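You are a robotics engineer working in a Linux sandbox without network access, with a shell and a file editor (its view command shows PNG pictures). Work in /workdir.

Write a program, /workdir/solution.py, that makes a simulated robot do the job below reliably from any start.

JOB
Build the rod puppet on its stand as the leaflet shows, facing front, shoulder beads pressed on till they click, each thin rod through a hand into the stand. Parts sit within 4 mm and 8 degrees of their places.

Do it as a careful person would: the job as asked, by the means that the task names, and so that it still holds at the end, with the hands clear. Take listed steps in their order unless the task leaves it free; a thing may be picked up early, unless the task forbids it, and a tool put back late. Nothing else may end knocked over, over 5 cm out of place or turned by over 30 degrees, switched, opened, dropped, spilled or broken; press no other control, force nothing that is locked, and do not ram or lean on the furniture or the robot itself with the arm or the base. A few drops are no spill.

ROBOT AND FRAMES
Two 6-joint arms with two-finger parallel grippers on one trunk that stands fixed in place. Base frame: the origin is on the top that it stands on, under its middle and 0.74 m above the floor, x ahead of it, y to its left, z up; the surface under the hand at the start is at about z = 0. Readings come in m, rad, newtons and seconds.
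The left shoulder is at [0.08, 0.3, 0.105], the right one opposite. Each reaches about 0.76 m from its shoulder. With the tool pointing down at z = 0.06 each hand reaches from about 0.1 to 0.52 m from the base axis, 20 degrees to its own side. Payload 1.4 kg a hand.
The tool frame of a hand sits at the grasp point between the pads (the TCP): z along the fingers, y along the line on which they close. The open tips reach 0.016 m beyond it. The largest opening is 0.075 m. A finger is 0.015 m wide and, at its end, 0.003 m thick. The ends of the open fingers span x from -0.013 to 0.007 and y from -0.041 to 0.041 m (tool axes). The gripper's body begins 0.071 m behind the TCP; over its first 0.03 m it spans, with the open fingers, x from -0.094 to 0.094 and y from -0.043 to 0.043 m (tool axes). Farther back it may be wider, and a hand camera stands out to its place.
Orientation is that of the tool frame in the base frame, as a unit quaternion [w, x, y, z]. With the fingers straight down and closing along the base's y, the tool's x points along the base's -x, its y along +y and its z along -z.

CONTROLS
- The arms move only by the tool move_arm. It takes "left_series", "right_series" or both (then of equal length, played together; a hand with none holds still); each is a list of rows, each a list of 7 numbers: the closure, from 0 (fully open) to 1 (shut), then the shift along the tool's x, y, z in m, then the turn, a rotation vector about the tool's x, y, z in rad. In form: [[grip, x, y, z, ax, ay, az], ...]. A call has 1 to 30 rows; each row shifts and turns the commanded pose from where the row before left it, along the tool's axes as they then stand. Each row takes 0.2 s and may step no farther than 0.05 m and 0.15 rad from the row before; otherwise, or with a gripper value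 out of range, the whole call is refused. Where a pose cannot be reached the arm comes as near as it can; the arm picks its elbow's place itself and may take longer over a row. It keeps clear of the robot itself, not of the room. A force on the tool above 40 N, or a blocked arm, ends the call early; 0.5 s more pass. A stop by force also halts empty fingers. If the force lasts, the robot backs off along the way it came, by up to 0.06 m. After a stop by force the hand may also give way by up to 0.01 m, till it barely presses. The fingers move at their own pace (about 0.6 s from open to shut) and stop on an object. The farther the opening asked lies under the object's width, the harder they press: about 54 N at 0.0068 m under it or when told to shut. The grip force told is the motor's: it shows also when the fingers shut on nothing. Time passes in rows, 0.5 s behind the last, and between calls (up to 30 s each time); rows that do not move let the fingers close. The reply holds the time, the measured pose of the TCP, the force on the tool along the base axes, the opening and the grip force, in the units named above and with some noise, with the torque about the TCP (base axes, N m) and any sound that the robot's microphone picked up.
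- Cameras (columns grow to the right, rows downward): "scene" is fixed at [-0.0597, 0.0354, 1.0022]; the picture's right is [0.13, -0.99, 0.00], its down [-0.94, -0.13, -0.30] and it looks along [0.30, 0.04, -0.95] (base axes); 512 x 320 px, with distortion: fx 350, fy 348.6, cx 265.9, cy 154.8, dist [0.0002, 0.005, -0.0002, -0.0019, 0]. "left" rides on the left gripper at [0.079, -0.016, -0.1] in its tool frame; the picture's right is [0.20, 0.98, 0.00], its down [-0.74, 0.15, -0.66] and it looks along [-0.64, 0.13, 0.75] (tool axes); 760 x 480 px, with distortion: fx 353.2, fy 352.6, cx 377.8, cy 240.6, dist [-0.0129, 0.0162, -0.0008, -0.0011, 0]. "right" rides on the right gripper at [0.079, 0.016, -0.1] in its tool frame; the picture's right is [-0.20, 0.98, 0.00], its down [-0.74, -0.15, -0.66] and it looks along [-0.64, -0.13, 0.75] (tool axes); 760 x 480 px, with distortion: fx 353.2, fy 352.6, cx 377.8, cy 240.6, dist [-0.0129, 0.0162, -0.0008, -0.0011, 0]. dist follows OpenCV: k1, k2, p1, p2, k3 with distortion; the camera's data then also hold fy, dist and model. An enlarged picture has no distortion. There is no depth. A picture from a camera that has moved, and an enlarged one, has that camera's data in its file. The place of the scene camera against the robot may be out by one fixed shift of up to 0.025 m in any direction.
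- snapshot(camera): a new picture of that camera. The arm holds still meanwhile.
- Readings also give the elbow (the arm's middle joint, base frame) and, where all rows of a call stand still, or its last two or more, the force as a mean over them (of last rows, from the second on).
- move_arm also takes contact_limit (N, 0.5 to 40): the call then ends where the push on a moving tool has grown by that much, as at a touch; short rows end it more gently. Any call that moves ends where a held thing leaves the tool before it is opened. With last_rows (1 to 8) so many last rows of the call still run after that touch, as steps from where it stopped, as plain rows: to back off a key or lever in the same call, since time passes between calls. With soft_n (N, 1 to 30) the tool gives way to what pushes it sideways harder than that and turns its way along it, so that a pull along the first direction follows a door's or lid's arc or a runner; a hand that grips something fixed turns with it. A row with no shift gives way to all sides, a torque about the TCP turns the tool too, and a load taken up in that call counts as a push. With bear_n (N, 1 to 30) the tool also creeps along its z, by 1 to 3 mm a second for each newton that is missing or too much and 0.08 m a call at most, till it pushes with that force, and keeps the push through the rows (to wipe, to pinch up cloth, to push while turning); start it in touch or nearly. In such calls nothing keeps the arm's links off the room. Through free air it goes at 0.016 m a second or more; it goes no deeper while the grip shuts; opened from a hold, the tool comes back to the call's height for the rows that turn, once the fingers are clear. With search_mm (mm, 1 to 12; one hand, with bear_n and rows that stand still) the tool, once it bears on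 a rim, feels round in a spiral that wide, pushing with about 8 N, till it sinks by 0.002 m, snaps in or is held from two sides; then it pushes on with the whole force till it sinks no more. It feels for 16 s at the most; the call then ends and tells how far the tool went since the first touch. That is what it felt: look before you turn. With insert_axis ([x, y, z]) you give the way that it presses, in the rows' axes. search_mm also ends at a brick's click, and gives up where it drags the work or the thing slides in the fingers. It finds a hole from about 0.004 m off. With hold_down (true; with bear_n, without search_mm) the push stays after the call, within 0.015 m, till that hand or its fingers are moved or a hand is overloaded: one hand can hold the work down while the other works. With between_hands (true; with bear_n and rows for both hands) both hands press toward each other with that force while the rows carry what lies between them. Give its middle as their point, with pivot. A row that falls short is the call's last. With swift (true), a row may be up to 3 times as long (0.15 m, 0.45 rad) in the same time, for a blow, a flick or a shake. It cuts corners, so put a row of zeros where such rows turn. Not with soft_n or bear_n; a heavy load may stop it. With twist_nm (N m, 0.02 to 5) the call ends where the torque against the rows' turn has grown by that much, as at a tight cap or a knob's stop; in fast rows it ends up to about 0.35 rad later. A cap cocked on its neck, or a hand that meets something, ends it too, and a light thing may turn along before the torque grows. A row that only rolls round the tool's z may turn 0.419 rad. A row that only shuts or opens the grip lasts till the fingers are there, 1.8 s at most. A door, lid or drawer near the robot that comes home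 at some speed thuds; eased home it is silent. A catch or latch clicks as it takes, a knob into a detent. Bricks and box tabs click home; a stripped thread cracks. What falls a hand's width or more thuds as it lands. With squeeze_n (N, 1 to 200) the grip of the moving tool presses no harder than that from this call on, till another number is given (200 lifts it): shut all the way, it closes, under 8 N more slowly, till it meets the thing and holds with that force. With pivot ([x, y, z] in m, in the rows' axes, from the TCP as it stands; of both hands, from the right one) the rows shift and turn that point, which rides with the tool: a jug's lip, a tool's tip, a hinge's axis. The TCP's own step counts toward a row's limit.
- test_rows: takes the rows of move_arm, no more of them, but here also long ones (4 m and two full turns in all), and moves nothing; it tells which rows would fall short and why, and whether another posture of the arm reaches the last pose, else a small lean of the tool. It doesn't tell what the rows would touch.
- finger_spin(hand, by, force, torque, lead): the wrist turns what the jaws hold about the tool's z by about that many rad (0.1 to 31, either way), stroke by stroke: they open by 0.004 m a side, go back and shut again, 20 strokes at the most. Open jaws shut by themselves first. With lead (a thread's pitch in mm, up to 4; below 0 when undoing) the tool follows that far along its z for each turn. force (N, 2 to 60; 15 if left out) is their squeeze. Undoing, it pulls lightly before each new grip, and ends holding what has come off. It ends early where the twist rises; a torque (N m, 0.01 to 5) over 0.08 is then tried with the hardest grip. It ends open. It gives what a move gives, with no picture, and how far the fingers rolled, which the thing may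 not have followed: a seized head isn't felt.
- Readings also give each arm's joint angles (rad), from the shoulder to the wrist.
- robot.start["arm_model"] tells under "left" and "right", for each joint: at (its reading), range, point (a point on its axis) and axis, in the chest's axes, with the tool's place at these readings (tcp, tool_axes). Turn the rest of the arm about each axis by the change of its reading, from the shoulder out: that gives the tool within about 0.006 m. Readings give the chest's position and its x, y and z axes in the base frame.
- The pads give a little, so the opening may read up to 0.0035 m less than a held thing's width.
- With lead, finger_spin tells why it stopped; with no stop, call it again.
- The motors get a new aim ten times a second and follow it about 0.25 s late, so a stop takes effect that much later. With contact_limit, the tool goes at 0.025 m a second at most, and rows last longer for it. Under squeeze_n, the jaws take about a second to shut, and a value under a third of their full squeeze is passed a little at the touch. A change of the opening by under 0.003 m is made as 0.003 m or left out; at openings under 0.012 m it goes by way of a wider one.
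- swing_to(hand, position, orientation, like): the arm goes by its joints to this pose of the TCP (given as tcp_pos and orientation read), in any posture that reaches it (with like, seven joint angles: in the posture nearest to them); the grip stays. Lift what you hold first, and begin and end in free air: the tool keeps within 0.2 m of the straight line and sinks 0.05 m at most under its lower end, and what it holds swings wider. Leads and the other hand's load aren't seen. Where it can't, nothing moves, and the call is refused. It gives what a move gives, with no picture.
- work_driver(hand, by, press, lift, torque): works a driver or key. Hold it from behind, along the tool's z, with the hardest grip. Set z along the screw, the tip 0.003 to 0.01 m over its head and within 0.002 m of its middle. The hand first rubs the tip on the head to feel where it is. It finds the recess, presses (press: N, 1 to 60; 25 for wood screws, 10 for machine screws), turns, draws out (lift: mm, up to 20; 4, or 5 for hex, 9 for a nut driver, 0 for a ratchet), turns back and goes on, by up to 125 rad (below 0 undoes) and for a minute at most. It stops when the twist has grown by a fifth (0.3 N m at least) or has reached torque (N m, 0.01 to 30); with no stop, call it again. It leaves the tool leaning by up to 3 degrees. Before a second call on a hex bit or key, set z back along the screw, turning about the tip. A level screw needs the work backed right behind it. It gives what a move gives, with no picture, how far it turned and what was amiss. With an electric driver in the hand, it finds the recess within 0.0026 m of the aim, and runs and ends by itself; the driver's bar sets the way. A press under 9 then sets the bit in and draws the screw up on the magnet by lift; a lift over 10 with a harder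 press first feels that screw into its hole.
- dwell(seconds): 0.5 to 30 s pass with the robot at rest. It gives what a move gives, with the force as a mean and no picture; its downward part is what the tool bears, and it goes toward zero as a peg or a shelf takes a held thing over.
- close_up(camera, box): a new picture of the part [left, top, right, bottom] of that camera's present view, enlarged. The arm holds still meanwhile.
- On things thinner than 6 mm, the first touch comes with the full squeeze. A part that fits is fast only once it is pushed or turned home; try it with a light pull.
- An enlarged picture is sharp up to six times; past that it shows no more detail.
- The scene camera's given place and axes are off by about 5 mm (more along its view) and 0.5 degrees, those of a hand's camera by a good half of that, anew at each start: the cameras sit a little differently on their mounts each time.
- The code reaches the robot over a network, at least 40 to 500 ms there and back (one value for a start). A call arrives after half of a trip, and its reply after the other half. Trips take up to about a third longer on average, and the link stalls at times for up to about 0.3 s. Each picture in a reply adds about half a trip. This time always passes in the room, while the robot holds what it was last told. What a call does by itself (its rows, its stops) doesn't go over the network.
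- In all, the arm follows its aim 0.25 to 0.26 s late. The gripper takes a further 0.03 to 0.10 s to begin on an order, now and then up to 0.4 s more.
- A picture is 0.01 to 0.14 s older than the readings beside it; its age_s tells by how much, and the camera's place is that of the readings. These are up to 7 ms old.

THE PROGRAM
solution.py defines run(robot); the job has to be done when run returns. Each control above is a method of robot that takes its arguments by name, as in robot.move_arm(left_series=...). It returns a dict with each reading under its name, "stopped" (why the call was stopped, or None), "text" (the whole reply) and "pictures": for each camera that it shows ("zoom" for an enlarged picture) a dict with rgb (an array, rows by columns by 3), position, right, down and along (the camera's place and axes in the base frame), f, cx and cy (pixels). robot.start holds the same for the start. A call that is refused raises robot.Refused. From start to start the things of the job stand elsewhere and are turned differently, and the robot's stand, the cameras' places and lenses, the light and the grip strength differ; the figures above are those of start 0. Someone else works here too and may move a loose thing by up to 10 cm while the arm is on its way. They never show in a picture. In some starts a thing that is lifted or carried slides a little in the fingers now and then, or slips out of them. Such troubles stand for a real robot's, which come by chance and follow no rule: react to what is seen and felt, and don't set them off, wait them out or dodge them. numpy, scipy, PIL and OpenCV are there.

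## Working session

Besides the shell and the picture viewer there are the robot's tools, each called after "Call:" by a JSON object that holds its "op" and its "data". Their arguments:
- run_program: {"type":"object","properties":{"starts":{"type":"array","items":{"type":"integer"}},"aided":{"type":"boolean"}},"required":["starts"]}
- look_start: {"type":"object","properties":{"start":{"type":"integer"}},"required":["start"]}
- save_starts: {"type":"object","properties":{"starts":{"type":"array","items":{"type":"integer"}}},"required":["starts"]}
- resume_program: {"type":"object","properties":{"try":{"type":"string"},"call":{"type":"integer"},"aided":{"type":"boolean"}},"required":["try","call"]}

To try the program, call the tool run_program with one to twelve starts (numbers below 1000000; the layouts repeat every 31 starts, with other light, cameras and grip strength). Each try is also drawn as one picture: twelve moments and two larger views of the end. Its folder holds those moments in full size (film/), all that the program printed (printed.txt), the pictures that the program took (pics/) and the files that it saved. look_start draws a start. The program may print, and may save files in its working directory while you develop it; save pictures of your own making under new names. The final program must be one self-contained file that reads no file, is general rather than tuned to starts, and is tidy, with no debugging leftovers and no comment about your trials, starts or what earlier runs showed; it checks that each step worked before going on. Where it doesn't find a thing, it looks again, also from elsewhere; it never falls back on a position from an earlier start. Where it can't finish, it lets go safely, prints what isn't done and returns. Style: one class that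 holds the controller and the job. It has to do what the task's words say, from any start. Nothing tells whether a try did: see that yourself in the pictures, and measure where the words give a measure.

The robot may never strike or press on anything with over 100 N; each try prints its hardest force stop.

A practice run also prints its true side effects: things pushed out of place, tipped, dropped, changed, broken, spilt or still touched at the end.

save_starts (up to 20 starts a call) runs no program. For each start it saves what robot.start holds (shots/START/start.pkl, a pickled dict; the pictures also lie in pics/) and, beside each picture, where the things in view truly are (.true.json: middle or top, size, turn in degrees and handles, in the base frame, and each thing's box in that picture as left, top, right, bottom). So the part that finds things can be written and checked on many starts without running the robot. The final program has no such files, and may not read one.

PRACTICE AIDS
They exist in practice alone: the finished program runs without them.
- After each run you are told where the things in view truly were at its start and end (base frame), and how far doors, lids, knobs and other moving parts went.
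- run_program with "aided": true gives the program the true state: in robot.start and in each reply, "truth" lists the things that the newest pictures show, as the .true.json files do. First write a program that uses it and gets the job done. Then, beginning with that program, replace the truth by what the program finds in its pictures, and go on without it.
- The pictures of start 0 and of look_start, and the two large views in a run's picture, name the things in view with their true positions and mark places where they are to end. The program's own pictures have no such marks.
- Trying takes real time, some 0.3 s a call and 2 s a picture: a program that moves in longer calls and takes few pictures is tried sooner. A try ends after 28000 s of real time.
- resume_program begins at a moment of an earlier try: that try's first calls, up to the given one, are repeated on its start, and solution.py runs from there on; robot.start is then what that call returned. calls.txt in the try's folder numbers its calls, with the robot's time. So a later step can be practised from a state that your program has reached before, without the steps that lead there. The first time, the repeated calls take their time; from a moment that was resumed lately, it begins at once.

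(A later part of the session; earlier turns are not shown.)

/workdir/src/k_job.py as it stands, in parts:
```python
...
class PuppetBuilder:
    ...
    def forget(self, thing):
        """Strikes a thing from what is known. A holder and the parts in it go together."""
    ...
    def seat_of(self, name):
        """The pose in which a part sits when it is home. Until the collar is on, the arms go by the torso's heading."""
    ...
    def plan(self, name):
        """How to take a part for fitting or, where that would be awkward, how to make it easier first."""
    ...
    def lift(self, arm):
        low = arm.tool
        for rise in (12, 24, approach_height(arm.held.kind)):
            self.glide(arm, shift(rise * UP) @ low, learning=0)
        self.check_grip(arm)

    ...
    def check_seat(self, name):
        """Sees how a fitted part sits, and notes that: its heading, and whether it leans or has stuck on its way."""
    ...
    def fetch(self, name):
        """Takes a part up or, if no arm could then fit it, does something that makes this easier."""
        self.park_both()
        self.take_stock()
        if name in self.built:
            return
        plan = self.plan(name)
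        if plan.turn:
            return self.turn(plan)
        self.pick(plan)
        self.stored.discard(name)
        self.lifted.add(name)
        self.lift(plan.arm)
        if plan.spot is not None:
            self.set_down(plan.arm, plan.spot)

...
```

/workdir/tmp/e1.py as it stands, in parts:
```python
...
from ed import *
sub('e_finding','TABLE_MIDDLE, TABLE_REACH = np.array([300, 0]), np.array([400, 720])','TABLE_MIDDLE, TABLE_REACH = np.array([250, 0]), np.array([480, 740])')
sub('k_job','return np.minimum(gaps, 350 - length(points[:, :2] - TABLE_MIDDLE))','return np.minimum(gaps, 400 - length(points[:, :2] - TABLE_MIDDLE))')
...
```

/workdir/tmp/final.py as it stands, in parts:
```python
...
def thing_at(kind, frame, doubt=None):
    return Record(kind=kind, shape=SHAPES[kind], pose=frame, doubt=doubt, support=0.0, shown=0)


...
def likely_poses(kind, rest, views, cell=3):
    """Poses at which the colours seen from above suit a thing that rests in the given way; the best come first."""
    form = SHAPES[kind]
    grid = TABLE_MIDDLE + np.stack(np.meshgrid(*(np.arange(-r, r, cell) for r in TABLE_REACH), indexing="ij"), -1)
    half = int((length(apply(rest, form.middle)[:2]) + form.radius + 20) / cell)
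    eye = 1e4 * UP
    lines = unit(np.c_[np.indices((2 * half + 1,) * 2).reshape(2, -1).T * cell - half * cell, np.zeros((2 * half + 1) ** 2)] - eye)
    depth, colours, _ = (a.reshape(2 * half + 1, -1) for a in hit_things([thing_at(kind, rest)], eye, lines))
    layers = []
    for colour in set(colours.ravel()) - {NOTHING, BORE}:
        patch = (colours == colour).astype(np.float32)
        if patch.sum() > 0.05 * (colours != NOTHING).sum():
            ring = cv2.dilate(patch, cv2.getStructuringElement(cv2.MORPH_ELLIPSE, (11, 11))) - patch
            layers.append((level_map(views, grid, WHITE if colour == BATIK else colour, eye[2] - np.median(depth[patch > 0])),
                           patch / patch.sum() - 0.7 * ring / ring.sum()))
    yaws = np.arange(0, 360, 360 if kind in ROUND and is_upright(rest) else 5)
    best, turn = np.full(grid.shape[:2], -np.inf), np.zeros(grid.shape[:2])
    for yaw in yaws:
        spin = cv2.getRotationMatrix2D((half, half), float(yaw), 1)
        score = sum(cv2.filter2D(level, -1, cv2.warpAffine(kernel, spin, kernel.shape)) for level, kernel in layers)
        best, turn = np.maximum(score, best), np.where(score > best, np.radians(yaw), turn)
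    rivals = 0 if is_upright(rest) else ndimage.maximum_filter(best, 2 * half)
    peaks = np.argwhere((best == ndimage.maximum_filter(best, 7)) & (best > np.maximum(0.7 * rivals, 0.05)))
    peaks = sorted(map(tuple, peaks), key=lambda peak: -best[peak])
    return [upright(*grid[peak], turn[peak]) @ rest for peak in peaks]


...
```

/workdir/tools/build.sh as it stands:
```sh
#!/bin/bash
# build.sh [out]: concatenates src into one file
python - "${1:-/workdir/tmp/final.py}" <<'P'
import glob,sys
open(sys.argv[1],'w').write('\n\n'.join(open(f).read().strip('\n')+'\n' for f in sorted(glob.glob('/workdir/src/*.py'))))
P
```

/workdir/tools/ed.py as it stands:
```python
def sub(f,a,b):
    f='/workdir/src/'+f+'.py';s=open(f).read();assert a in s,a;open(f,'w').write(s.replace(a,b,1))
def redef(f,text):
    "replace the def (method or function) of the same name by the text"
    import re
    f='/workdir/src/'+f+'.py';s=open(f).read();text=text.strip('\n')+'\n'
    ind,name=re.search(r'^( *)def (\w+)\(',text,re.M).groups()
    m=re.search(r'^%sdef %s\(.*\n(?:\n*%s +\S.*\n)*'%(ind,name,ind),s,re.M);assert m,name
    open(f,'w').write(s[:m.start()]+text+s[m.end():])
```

```bash
cd /workdir/tools; python - <<'P'
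from ed import *
redef('k_job','''
    def look_in_seat(self, name):
        """Sees whether a part that has left the fingers has ended up on the puppet. A bead must have clicked, too."""
        if STEPS[name].kind == "bead" and not self.clicked:
            return
        self.things[name] = thing_at(STEPS[name].kind, self.seat_of(name))
        self.built.append(name)
        try:
            self.check_seat(name)
        except Missing as missing:
            self.forget(missing.thing)
''')
P
cd ..; git status 2>/dev/null | head -3; grep -n "clicked" src/*.py; cat src/g_planning.py; cat src/f_arm.py
```

```text
src/k_job.py:60:        self.clicked = False
src/k_job.py:79:        self.clicked |= any(sound in reply["text"].partition("heard:")[2] for sound in ("snap", "click"))
src/k_job.py:498:        """Sees whether a part that has left the fingers has ended up on the puppet. A bead must have clicked, too."""
src/k_job.py:499:        if STEPS[name].kind == "bead" and not self.clicked:
src/k_job.py:906:        self.clicked, start = False, home + joint_lags(arm, home)[0]
src/k_job.py:910:                if self.clicked or length(apply(invert(frame), arm.held.pose[:3, 3])[:2]) > 5 + 0.35 * force:
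src/k_job.py:914:        return self.clicked
# ---------------------------------------------------------------- keeping clear

def beads_along(start, end, radius, count):
    return [(*place, radius) for place in np.linspace(start, end, count)]


# Balls (x, y, z, radius) that cover the links, in the frames that link_frames gives.
LINK_BALLS = [np.array(balls) for balls in (
    beads_along((0, 0, -150), (0, 0, -50), 45, 3) + [(0, 0, 0, 55)],
    beads_along((-45, 0, -215), (-8, 0, -50), 48, 4) + [(0, 0, 0, 48)],
    [(-15, 0, -35, 45), (-25, 0, 0, 48)],
    [ball for y in (-35, -12, 12, 35) for ball in beads_along((-84, y, -78), (-6, y, -78), 18, 4)]
    + beads_along((-44, 0, -115), (-44, 0, -185), 36, 3) + [(-84, 0, -102, 20)] + beads_along((0, 0, -124), (64, 0, -118), 15, 4))]


def finger_balls():
    balls = []
    for z in (14, 10, 5, -1, -8, -16, -25, -35, -46, -58):
        least, thickness = (np.interp(-z, -FINGER[:, 0], column) for column in FINGER.T[1:])
        radius = thickness / 2
        balls += beads_along((least + radius, radius, z), (7.5 - radius, radius, z), radius, 4 if z > 0 else 6)
    return np.array(balls)


FINGER_BALLS = finger_balls()


def hand_balls(side, opening):
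    finger = FINGER_BALLS + [0, opening / 2, 0, 0]
    return np.r_[finger, finger * [1, -1, 1, 1], LINK_BALLS[3], [(85, -17 * SIDES[side], -112, 20)]]


def thing_balls(thing):
    points = line_points(thing.shape, np.array([500.0, 0, 0]), 9)[0]
    return points[np.unique(points // 7, axis=0, return_index=True)[1]]


@functools.lru_cache(64)
def hand_shape(side, opening):
    fingers = [block([(x, way * (opening / 2 + y), z) for z, least, thick in FINGER[first:last] for x in (least, 7.5)
                      for y in (0, thick)], GREY) for way in (-1, 1) for first, last in ((0, 3), (2, 4), (3, 6))]
    camera = -17 * SIDES[side]
    return shape(lathe([(29, -90, GREY), (29, -200, GREY), (0, -200)], (-44, 0, 0))
                 + limb((-16, 0, -125), (85, camera, -120), 9, 9, [(0, GREY)]),
                 [*fingers, box((-96, 7), (-48, 48), (-90, -61), GREY), box((-95, -72), (-20, 20), (-111, -90), GREY),
                  box((76, 100), (camera - 13, camera + 13), (-127, -109), GREY)])


LINK_SHAPES = [shape([cone for *at, radius in balls for cone in ball(at, radius - 4, GREY)]) for balls in LINK_BALLS[:3]]
TURRET = shape(lathe([(58, 0, GREY), (45, 20, GREY), (58, 110, GREY), (40, 160, GREY), (0, 160)]))
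PLATES = shape([], [block([(60 + x * 35, 300 * side + y * half, z) for x in (-1, 1) for y in (-1, 1)
                           for half, z in ((101, 0), (101, 20), (35, 58))], GREY) for side in (-1, 1)])
MAST = shape(lathe([(52, 0, GREY), (52, 18, GREY), (30, 55, GREY), (25, 100, GREY), (0, 100)])
             + limb((0, 0, 85), (-160, 0, 540), 20, 26, [(0, GREY)]), [box((-220, -60), (-70, 70), (560, 700), GREY)])
# Rounded boxes (frame, two corners, berth) about the robot's body, which an arm refuses to take its hand into.
BODY_ZONES = [*((shift(arm_base(side)), (-35, -105, -200), (35, 105, -50), 8) for side in SIDES),
              (np.eye(4), (-30, -8, -100), (11, 8, 33), 47), (np.eye(4), 0, 81 * UP, 38),
              (pose(rotation([0, -0.34, 0]), (34, 0, 0)), 0, 600 * UP, 25)]
UPPER_ARM_ZONES = [(-272 * UP, -220 * UP, 50), ((0, -33, -240), (0, 33, 0), 31)]


def arm_things(arm, joints, opening):
    """An arm as things that hide, or stand in the way of, others. The last is its hand."""
    frames = link_frames(arm.side, joints + arm.offsets)
    return [Record(shape=form, pose=arm.footing @ frame, berth=12)
            for form, frame in zip([*LINK_SHAPES, hand_shape(arm.side, round(opening))], frames)]


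def clearance(centres, radii, things, enough):
    """For each row of balls, the least gap to the things and to the table, counted up to what is enough."""
    gaps = np.minimum((centres[..., 2] - radii).min(1), enough)
    for thing in things:
        sizes = radii + getattr(thing, "berth", 0)
        squares = ((centres - apply(thing.pose, thing.shape.middle)) ** 2).sum(2)
        rows, columns = np.nonzero(squares < (thing.shape.radius + sizes + enough) ** 2)
        if len(rows):
            found = gap_to_shape(thing.shape, apply(invert(thing.pose), centres[rows, columns]))
            np.minimum.at(gaps, rows, found - sizes[columns])
    return gaps


def own_gap(side, joints, centres, radii):
    """For each posture, how far the hand's balls keep from the zones about the robot that it will not enter."""
    elbow, _, wrist, tool = link_frames(side, joints)
    gaps = length(wrist[:, :2, 3] - arm_base(side)[:2]) - 58
    for frame, low, high, berth in BODY_ZONES + [(elbow, *zone) for zone in UPPER_ARM_ZONES]:
        frames = invert(frame) @ tool
        middles = frames[:, :3] @ [-10, 0, -90, 1]
        near = length(middles - np.clip(middles, low, high)) < berth + 200
        local = apply_each(frames[near], np.broadcast_to(centres, (len(near), *centres.shape[1:]))[near])
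        gaps[near] = np.minimum(gaps[near], (length(local - np.clip(local, low, high)) - radii).min(1) - berth)
    return gaps


def arm_clearance(arm, joints, opening, things, enough, load=(), flare=0.0):
    """The least gap of an arm, and of its load's points (tool frame), in each posture.

    With a flare, the arm counts as thicker by that share of the distance from its fingertips."""
    hand = np.r_[hand_balls(arm.side, 0), np.c_[np.reshape(load, (-1, 3)), np.ones(len(load))]]
    finger = np.r_[np.repeat([1, -1], len(FINGER_BALLS)), np.zeros(len(hand) - 2 * len(FINGER_BALLS))]
    opened = hand[:, :3] + np.outer(opening, finger)[..., None] * [0, 0.5, 0]
    frames = arm.footing @ np.array(link_frames(arm.side, joints + arm.offsets))
    centres = np.concatenate(list(map(apply_each, frames, [*(balls[:, :3] for balls in LINK_BALLS[:3]), opened])), 1)
    radii = np.r_[np.concatenate(LINK_BALLS[:3])[:, 3] + 200 * flare,
                  hand[:, 3] + flare * np.maximum(length((hand[:, :3] - PAD)[:, ::2]) - 10, 0)]
    own = own_gap(arm.side, joints, opened, hand[:, 3]) + 0.35 * arm.daring - 110 * flare
    return np.minimum(clearance(centres, radii, things, enough), 1.5 * own)


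JOINT_LEVER = np.array([400, 400, 350, 250, 200, 130])


def between(start, end, stride):
    """Postures from just after the start to the end, such that no point moves much more than a stride."""
    count = int(np.ceil(max(length((end - start) * JOINT_LEVER) / stride, 1)))
    return np.linspace(start, end, count + 1)[1:]


def find_way(start, goal, gap_of, wanted):
    """Postures that lead from start to goal with a good gap to everything, or None."""
    ends = np.array([start, goal])
    end_gaps = gap_of(ends, wanted)

    def free_steps(a, b):
        path = between(a, b, 12)
        needed = (end_gaps - 3 + 0.12 * length((path[:, None] - ends) * JOINT_LEVER)).min(1)
        blocked = np.flatnonzero(gap_of(path, wanted) < np.minimum(needed, wanted - 3))
        return (path[:max(blocked[0] - 1, 0)], False) if len(blocked) else (path, True)

    def grow(tree, towards):
        branch = min(tree, key=lambda branch: length((branch[-1] - towards) * JOINT_LEVER))
        steps, arrived = free_steps(branch[-1], towards)
        if len(steps):
            tree.append([*branch, steps[-1]])
        return len(steps), arrived

    if free_steps(start, goal)[1]:
        return [goal]
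    chance, trees, ways = np.random.default_rng(0), ([[start]], [[goal]]), []
    for turn in range(600):
        near = ends[turn % 2] + chance.random() ** 2 * (ends[1 - turn % 2] - ends[turn % 2])
        near = near + (chance.normal(size=6) * 70 - [0, 90, 30, 0, 0, 0]) / JOINT_LEVER * chance.uniform(0.3, 1 + turn / 200)
        if grow(trees[turn % 2], np.clip(near, JOINT_LOW + 0.06, JOINT_HIGH - 0.06))[0]:
            if grow(trees[1 - turn % 2], trees[turn % 2][-1][-1])[1]:
                ways.append(trees[0][-1] + trees[1][-1][-2::-1])
        if len(ways) >= 3:
            break
    if not ways:
        return None
    way = min(ways, key=lambda way: length(np.diff(way, axis=0) * JOINT_LEVER).sum())
    short = [start]
    while len(way) > 1:
        way = way[next(k for k in range(len(way) - 1, 0, -1) if k == 1 or free_steps(way[0], way[k])[1]):]
        short.append(way[0])
    return short[1:]
# ---------------------------------------------------------------- the arms

# Joints, as counted here: azimuth, shoulder, elbow, wrist pitch, wrist yaw, roll.
SIDES = {"left": 1, "right": -1}
JOINT_LOW = np.array([-2.5, -1.53, 0.45, -1.53, -1.53, -2.05])
JOINT_HIGH = np.array([2.5, 2.05, 3.0, 1.53, 1.53, 2.05])
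UPPER_ARM, FOREARM, FOREARM_BEND, WRIST = 264.0, 252.24, 0.24017, 74.3
WRIST_TO_TOOL = np.array([44.0, 0.0, 166.0])
STIFFNESS = np.array([80, 80, 80, 10, 10, 10]) * 1e3
FRICTION = np.array([2.8, 8.5, 0.2, 10.2, 9.0, 6.8]) * 1e-3
LOAD_FRICTION = np.array([0, 1.33, 2.5, 6.0, 8.0, 0]) * 1e-3
SAG = np.array([0, 0.5, 0.65, 1.0, 11.0, 0]) * 1e-3
STOPPING_ERROR = np.array([1.4, 1.8, 2.4, 3.0, 2.2, 2.2]) * 1e-3
WIDEST = 75.0
FINGERTIP = np.array([6.5, 1.5, 16.0])
PAD = np.array([1.0, 0.0, 9.0])
# Sections through a finger: z, least x, thickness. Its edge on the camera's side is at x = 7.5.
FINGER = np.array([(16, -6, 3.4), (-10, -28, 7.2), (-17, -35, 8.5), (-41, -62, 18), (-56, -95, 24), (-68, -95, 24)])


def arm_base(side):
    return np.array([60.0, 300.0 * SIDES[side], 105.0])


def joint_turn(angles, axis, then=(0, 0, 0)):
    """Poses that turn by the angles about x, y or z and then step along the turned axes."""
    frames = np.tile(np.eye(4), (*np.shape(angles), 1, 1))
    i, j = (axis + 1) % 3, (axis + 2) % 3
    frames[..., i, i] = frames[..., j, j] = np.cos(angles)
    frames[..., j, i], frames[..., i, j] = np.sin(angles), -np.sin(angles)
    frames[..., :3, 3] = frames[..., :3, :3] @ np.asarray(then, float)
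    return frames


def link_frames(side, joints):
    """Frames at the elbow, at the forearm's end, at the wrist's middle and at the tool."""
    q = np.moveaxis(joints, -1, 0)
    elbow = shift(arm_base(side)) @ joint_turn(q[0], 2, (20, 0, 0)) @ joint_turn(q[1], 1, UPPER_ARM * UP)
    forearm = elbow @ joint_turn(q[2] - FOREARM_BEND, 1, FOREARM * UP)
    wrist = forearm @ joint_turn(q[3] + FOREARM_BEND, 1, WRIST * UP)
    return elbow, forearm, wrist, wrist @ joint_turn(-q[4], 0) @ joint_turn(q[5], 2, WRIST_TO_TOOL)


def solve_joints(side, tools):
    """The joint angles for tool poses; not a number where they are out of reach."""
    wrist = tools[..., :3, 3] - tools[..., :3, :3] @ WRIST_TO_TOOL - arm_base(side)
    azimuth = np.arctan2(wrist[..., 1], wrist[..., 0])
    turn = joint_turn(-azimuth, 2) @ tools
    slant = np.arctan2(turn[..., 0, 2], turn[..., 2, 2]) % (2 * np.pi)
    out, up = length(wrist[..., :2]) - 20 - WRIST * np.sin(slant), wrist[..., 2] - WRIST * np.cos(slant)
    with np.errstate(invalid="ignore"):
        bend = np.arccos((out ** 2 + up ** 2 - UPPER_ARM ** 2 - FOREARM ** 2) / (2 * UPPER_ARM * FOREARM))
    shoulder = np.arctan2(out, up) - np.arctan2(FOREARM * np.sin(bend), UPPER_ARM + FOREARM * np.cos(bend))
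    return np.stack([azimuth, shoulder, bend + FOREARM_BEND, slant - shoulder - bend - FOREARM_BEND,
                     np.arcsin(np.clip(turn[..., 1, 2], -1, 1)), np.arctan2(turn[..., 1, 0], turn[..., 1, 1])], -1)


def joint_room(joints):
    """How far the tightest joint is from its limit."""
    return np.nan_to_num(np.minimum(joints - JOINT_LOW, JOINT_HIGH - joints), nan=-1).min(-1)


def tool_at(arm, joints):
    """Where the tool truly is, on the table's map, when the joints read so."""
    return arm.footing @ link_frames(arm.side, joints + arm.offsets)[3]


def joints_for(arm, tools):
    return solve_joints(arm.side, invert(arm.footing) @ tools) - arm.offsets


def point_slopes(arm, joints, point):
    """How a point of the tool shifts and turns, along the map's axes, as each joint turns: a column to a joint."""
    frames = tool_at(arm, joints + 1e-5 * np.eye(7, 6)) @ shift(point)
    turns = Rotation.from_matrix(frames[:6, :3, :3] @ frames[6, :3, :3].T).as_rotvec()
    return np.c_[frames[:6, :3, 3] - frames[6, :3, 3], turns].T / 1e-5


def joint_lags(arm, joints):
    """How far each joint's command must lead it: in the mean, and more than that in the direction of its motion."""
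    frames = link_frames(arm.side, joints + 1e-5 * np.eye(7, 6))
    energy = 2 * frames[0][:, 2, 3] + frames[1][:, 2, 3] + 1.3 * (frames[3] @ [-40, 0, -120, 1])[:, 2]
    load = (energy[6] - energy[:6]) * 1e3
    return arm.bias - SAG * load, FRICTION + LOAD_FRICTION * np.abs(load)


def sparing_change(arm, change, point):
    """A change of the joints that does much the same for a point of the tool, but leaves some of them stuck."""
    slopes = point_slopes(arm, arm.joints + change, point) * np.c_[[1, 1, 0.5, 60, 60, 40]]
    sets = np.array(list(itertools.product([0, 1], repeat=6)))
    options = np.linalg.pinv(slopes * sets[:, None]) @ slopes @ change
    errors = length((options - change) @ slopes.T) ** 2 + sets @ (length(slopes.T) * STOPPING_ERROR) ** 2
    return options[errors.argmin()]


def calibrate(arm):
    """Fits an arm's footing, joint offsets and camera mount to its located views. Gives the weighted errors."""
    spread = np.r_[15, 15, 4, np.full(3, 0.02), np.full(6, 0.05), np.full(3, arm.mount_spread), np.full(3, 0.006)]
    joints, unseen, weights = (np.array(column) for column in zip(*(
        (s.joints, invert(s.pose), np.linalg.cholesky(np.linalg.inv(s.doubt + doubt_of(0.4, 0.12))).T) for s in arm.sightings)))

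    def errors(values):
        arm.calibration, actual, foot = values, values * spread, shift(arm_base(arm.side) * [1, 1, 0])
        arm.footing = foot @ from_step(actual[:6]) @ invert(foot)
        arm.offsets, arm.mount = actual[6:12], arm.given_mount @ from_step(actual[12:])
        gaps = unseen @ tool_at(arm, joints) @ arm.mount
        gaps = np.c_[gaps[:, :3, 3], Rotation.from_matrix(gaps[:, :3, :3]).as_rotvec()]
        return np.r_[(weights @ gaps[..., None]).ravel(), values]

    return errors(least_squares(errors, arm.calibration, loss="soft_l1", f_scale=2, ftol=1e-4).x)


def find_fingertips(views, mount, opening):
    """The camera's mount, shifted so that the open fingers' tips lie where its views show them, or None."""
    view = Record(**{**vars(views[0]), "pose": mount})
    tips = np.array([(FINGERTIP + [0, opening / 2, 0]) * [1, side, 1] for side in (-1, 1)])
    found = []
    for tip in tips:
        ahead = unit(project(view, tip) - project(view, tip - 10 * UP))
        steps = np.arange(-40, 40, 0.25)
        grid = project(view, tip) + steps[:, None, None] * ahead + steps[:, None] * ahead[::-1] * [1, -1]
        redness = np.percentile([sample(v.rgb, grid).astype(float) @ [1, 0, -1] for v in views], 75, axis=0)
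        blobs = ndimage.label(redness < (np.percentile(redness[:40], 8) + np.median(redness[-100:])) / 2)[0]
        rows, columns = np.nonzero(blobs == 1 + np.bincount(blobs[0], minlength=2)[1:].argmax())
        if not len(rows):
            return None
        found.append(grid[rows.max(), int(round(columns[rows > rows.max() - 10].mean()))])

    def errors(offset):
        view.pose = shift(offset) @ mount
        return (project(view, tips) - found).ravel()

    result = least_squares(errors, np.zeros(3))
    return shift(result.x) @ mount if np.abs(result.fun).max() < 2.5 and length(result.x) < 14 else None
```

```bash
cd /workdir/tools; python - <<'P'
from ed import *
redef('k_job','''
    def look_in_seat(self, name):
        """Sees whether a part that has left the fingers has ended up on the puppet. A bead must have clicked, too."""
        self.things[name] = thing_at(STEPS[name].kind, self.seat_of(name))
        self.built.append(name)
        try:
            self.check_seat(name)
        except Missing as missing:
            return self.forget(missing.thing)
        if STEPS[name].kind == "bead" and not self.clicked:
            self.built.remove(name)
''')
sub('k_job','''        self.lifted.add(name)
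        self.lift(plan.arm)''','''        self.lifted.add(name)
        self.clicked = False
        self.lift(plan.arm)''')
sub('e_finding','''    """Poses at which the colours seen from above suit a thing that rests in the given way; the best come first."""''',
'''    """Poses at which the colours seen from above suit a thing that rests in the given way; the best come first.

    Batik is told by its white flecks, as its brown is too like the table."""''')
P
cd ..; grep -l "slipped out" runs/0*/log.txt | tr '\n' ' '; echo; grep -h -B3 -A6 "slipped out" runs/02[0-4]*/log.txt | cut -c1-170 | head -120; grep -c "" runs/025*/log.txt | head -3; grep -h "heard" runs/02*/log.txt | sed 's/.*heard//' | sort | uniq -c | sort -rn | head
```

```text
runs/025_start0/log.txt:96
runs/025_start1/log.txt:369
runs/025_start16/log.txt:485
     65 : snap
      2 : thud
```

```bash
cd /workdir; grep -c "FORGET" runs/01[5-9]*/log.txt runs/02[0-5]*/log.txt | grep -v ":0" | tr '\n' ' '; echo; for f in $(grep -l FORGET runs/01[6-9]*/log.txt runs/02[0-4]*/log.txt); do echo "== $f"; grep -B3 -A1 FORGET $f | cut -c1-150 | head -12; done | head -90; ls runs | tail -30 | tr '\n' ' '; cat runs/023_start16/printed.txt | head -30
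```

```text
runs/017_start4/log.txt:4 runs/017_start5/log.txt:1 runs/019_start4/log.txt:1 runs/019_start8/log.txt:1 runs/019_start9/log.txt:5 runs/022_start32/log.txt:1 runs/022_start36/log.txt:1 runs/023_start23/log.txt:11 runs/024_start0/log.txt:3 runs/024_start1/log.txt:2 runs/024_start16/log.txt:1 runs/024_start2/log.txt:1 runs/024_start3/log.txt:2 runs/024_start4/log.txt:1 runs/024_start5/log.txt:3 runs/025_start0/log.txt:2 runs/025_start1/log.txt:4 runs/025_start2/log.txt:3 runs/025_start3/log.txt:2 runs/025_start5/log.txt:7 
== runs/017_start4/log.txt
  62  150 chest 1.00
  65  157 chest 0.83
  65  157 === STEP a main rod cpu 57
  70  171 FORGET bead
  85  171 find second bead False ('0.05', '(250 401 -0)')
--
 248  464   fit sr skirt s65/205 d(-0.3 -1.4 0.1) r(-0.6 -0.1 -0.0) sash s47/508 d(0.5 -0.1 0.6) r(0.2 0.5 0.0)
 248  464 home sash True (0.9 0.4 0.5) yaw -40.3
 248  464 === STEP a torso cpu 83
 251  468 FORGET bead
 266  468 find second bead False ('0.05', '(249 402 -0)')
--
== runs/017_start5/log.txt
 501  855 plan head left tilt -48 w10 cost 4.8 at(168 188 0)  (0.00)
 505  863   fit l head s19/206 d(4.5 7.1 0.1) r(-0.0 0.0 2.0)
 505  863 SETBACK pick Missing the head is not where it was
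 505  863 FORGET head
 521  869 find head True ('0.74', '(221 204 -0)')
== runs/019_start4/log.txt
  68  160 chest -0.74
  71  163 chest -0.83
  71  163 === STEP a main rod cpu 58
  76  176 FORGET torso
  92  176 find torso True ('0.57', '(246 469 0)')
== runs/019_start8/log.txt
 195  365 plan sash left tilt -48 w39 cost 6.4 at(305 285 -0)  (0.00)
 199  372   fit l sash s25/260 d(2.3 1.4 -0.0) r(-0.0 0.0 -0.0)
 199  372 SETBACK pick Missing the sash is not where it was
 199  372 FORGET sash
 217  377 find sash True ('0.24', '(305 284 -0)')
== runs/019_start9/log.txt
 243  454 plan sash right tilt -48 w39 cost 5.9 at(160 93 -0)  (0.00)
 247  462   fit r sash s24/91 d(1.7 -3.1 -0.0) r(0.0 -0.0 -0.0)
 247  462 SETBACK pick Missing the sash is not where it was
 247  462 FORGET sash
 262  469 find sash True ('0.27', '(159 93 -0)')
 262  469 plan sash right tilt -48 w39 cost 5.9 at(159 93 -0)  (0.00)
 266  480   fit r sash s25/260 d(1.7 0.5 -0.0) r(0.0 0.0 -0.0)
 266  480 SETBACK pick Missing the sash is not where it was
 266  480 FORGET sash
 281  486 find sash True ('0.25', '(159 93 0)')
 281  486 plan sash right tilt -48 w39 cost 5.9 at(159 93 0)  (0.00)
 285  497   fit r sash s25/260 d(0.5 -0.1 -0.0) r(0.0 -0.0 0.0)
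== runs/022_start32/log.txt
 157  310   fit r sash s6/260 d(4.1 0.4 0.1) r(-0.0 -0.0 0.0)
 157  310   fit r sash s6/260 d(17.2 -7.9 0.8) r(-0.0 -0.0 0.0)
 157  310 SETBACK pick Missing the sash is not where it was
 157  310 FORGET sash
 174  317 find sash True ('0.36', '(196 -117 -0)')
== runs/022_start36/log.txt
 499  850   fit r crown s9/246 d(-0.4 -1.1 0.0) r(-0.0 -0.0 0.0)
 499  850   fit r crown s16/260 d(-18.8 -20.5 0.4) r(-0.0 0.0 0.0)
 499  850 SETBACK pick Missing the crown is not where it was
 499  850 FORGET crown
 512  862 find crown True ('0.53', '(-13 118 0)')
== runs/023_start23/log.txt
 226  427   fit r sash s0/0 d(0.0 0.0 0.0) r(0.0 0.0 0.0)
 226  427   fit r sash s0/0 d(0.0 0.0 0.0) r(0.0 0.0 0.0)
 226  427 SETBACK pick Missing the sash is not where it was
 226  427 FORGET sash
 245  441 find sash False ('0.06', '(508 -510 0)')
--
 268  500   fit r sash s0/0 d(0.0 0.0 0.0) r(0.0 0.0 0.0)
 268  500   fit r sash s0/0 d(0.0 0.0 0.0) r(0.0 0.0 0.0)
 268  500 SETBACK pick Missing the sash is not where it was
 268  500 FORGET sash
 287  514 find sash False ('0.06', '(509 -510 0)')
--
== runs/024_start0/log.txt
 143  260 picked op 37.6 off (0.8 -0.0 0.7)
 146  266 INJECT skirt tip
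 148  272 INJECT drop
 150  274 FORGET skirt
 171  287 find skirt True ('0.22', '(726 447 20)')
 171  287 SETBACK plan Setback no arm can take the skirt
 173  287 FORGET skirt
 190  287 find skirt False ('0.20', '(720 452 25)')
--
 211  343   fit lrl skirt s11/14 d(-0.1 -0.1 -1.9) r(0.1 -0.2 0.0)
 211  343   fit lrl skirt s16/6 d(-0.0 -0.0 -0.0) r(0.0 -0.0 0.0)
 211  343 SETBACK check_seat Missing the skirt does not sit in its place
== runs/024_start1/log.txt
 283  624 picked op 62.6 off (-0.3 0.0 -0.2)
 286  630 INJECT torso tip
 288  637 INJECT drop
 290  640 FORGET torso
 308  650 find torso True ('0.57', '(179 -20 12)')
--
 596 1224   fit r collar s72/220 d(0.5 0.6 0.7) r(0.7 -0.5 0.0)
023_start20 023_start21 023_start22 023_start23 023_start24 023_start25 023_start26 024_start0 024_start1 024_start115 024_start16 024_start2 024_start23 024_start3 024_start4 024_start5 024_start53 024_start84 025_start0 025_start1 025_start16 025_start17 025_start19 025_start2 025_start22 025_start23 025_start24 025_start3 025_start4 025_start5 [] ValueError('attempt to get argmax of an empty sequence')
```

```bash
cd /workdir; mv tmp/exp.py tmp/exp_faults2.py; cp -r src tmp/src_026; cd tools; python undef.py; cat ../solution.py
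```

```text
self attrs unknown set() lines 2398 longest 150
import sys;sys.path.insert(0,'/workdir/tools')
from dev import run
```

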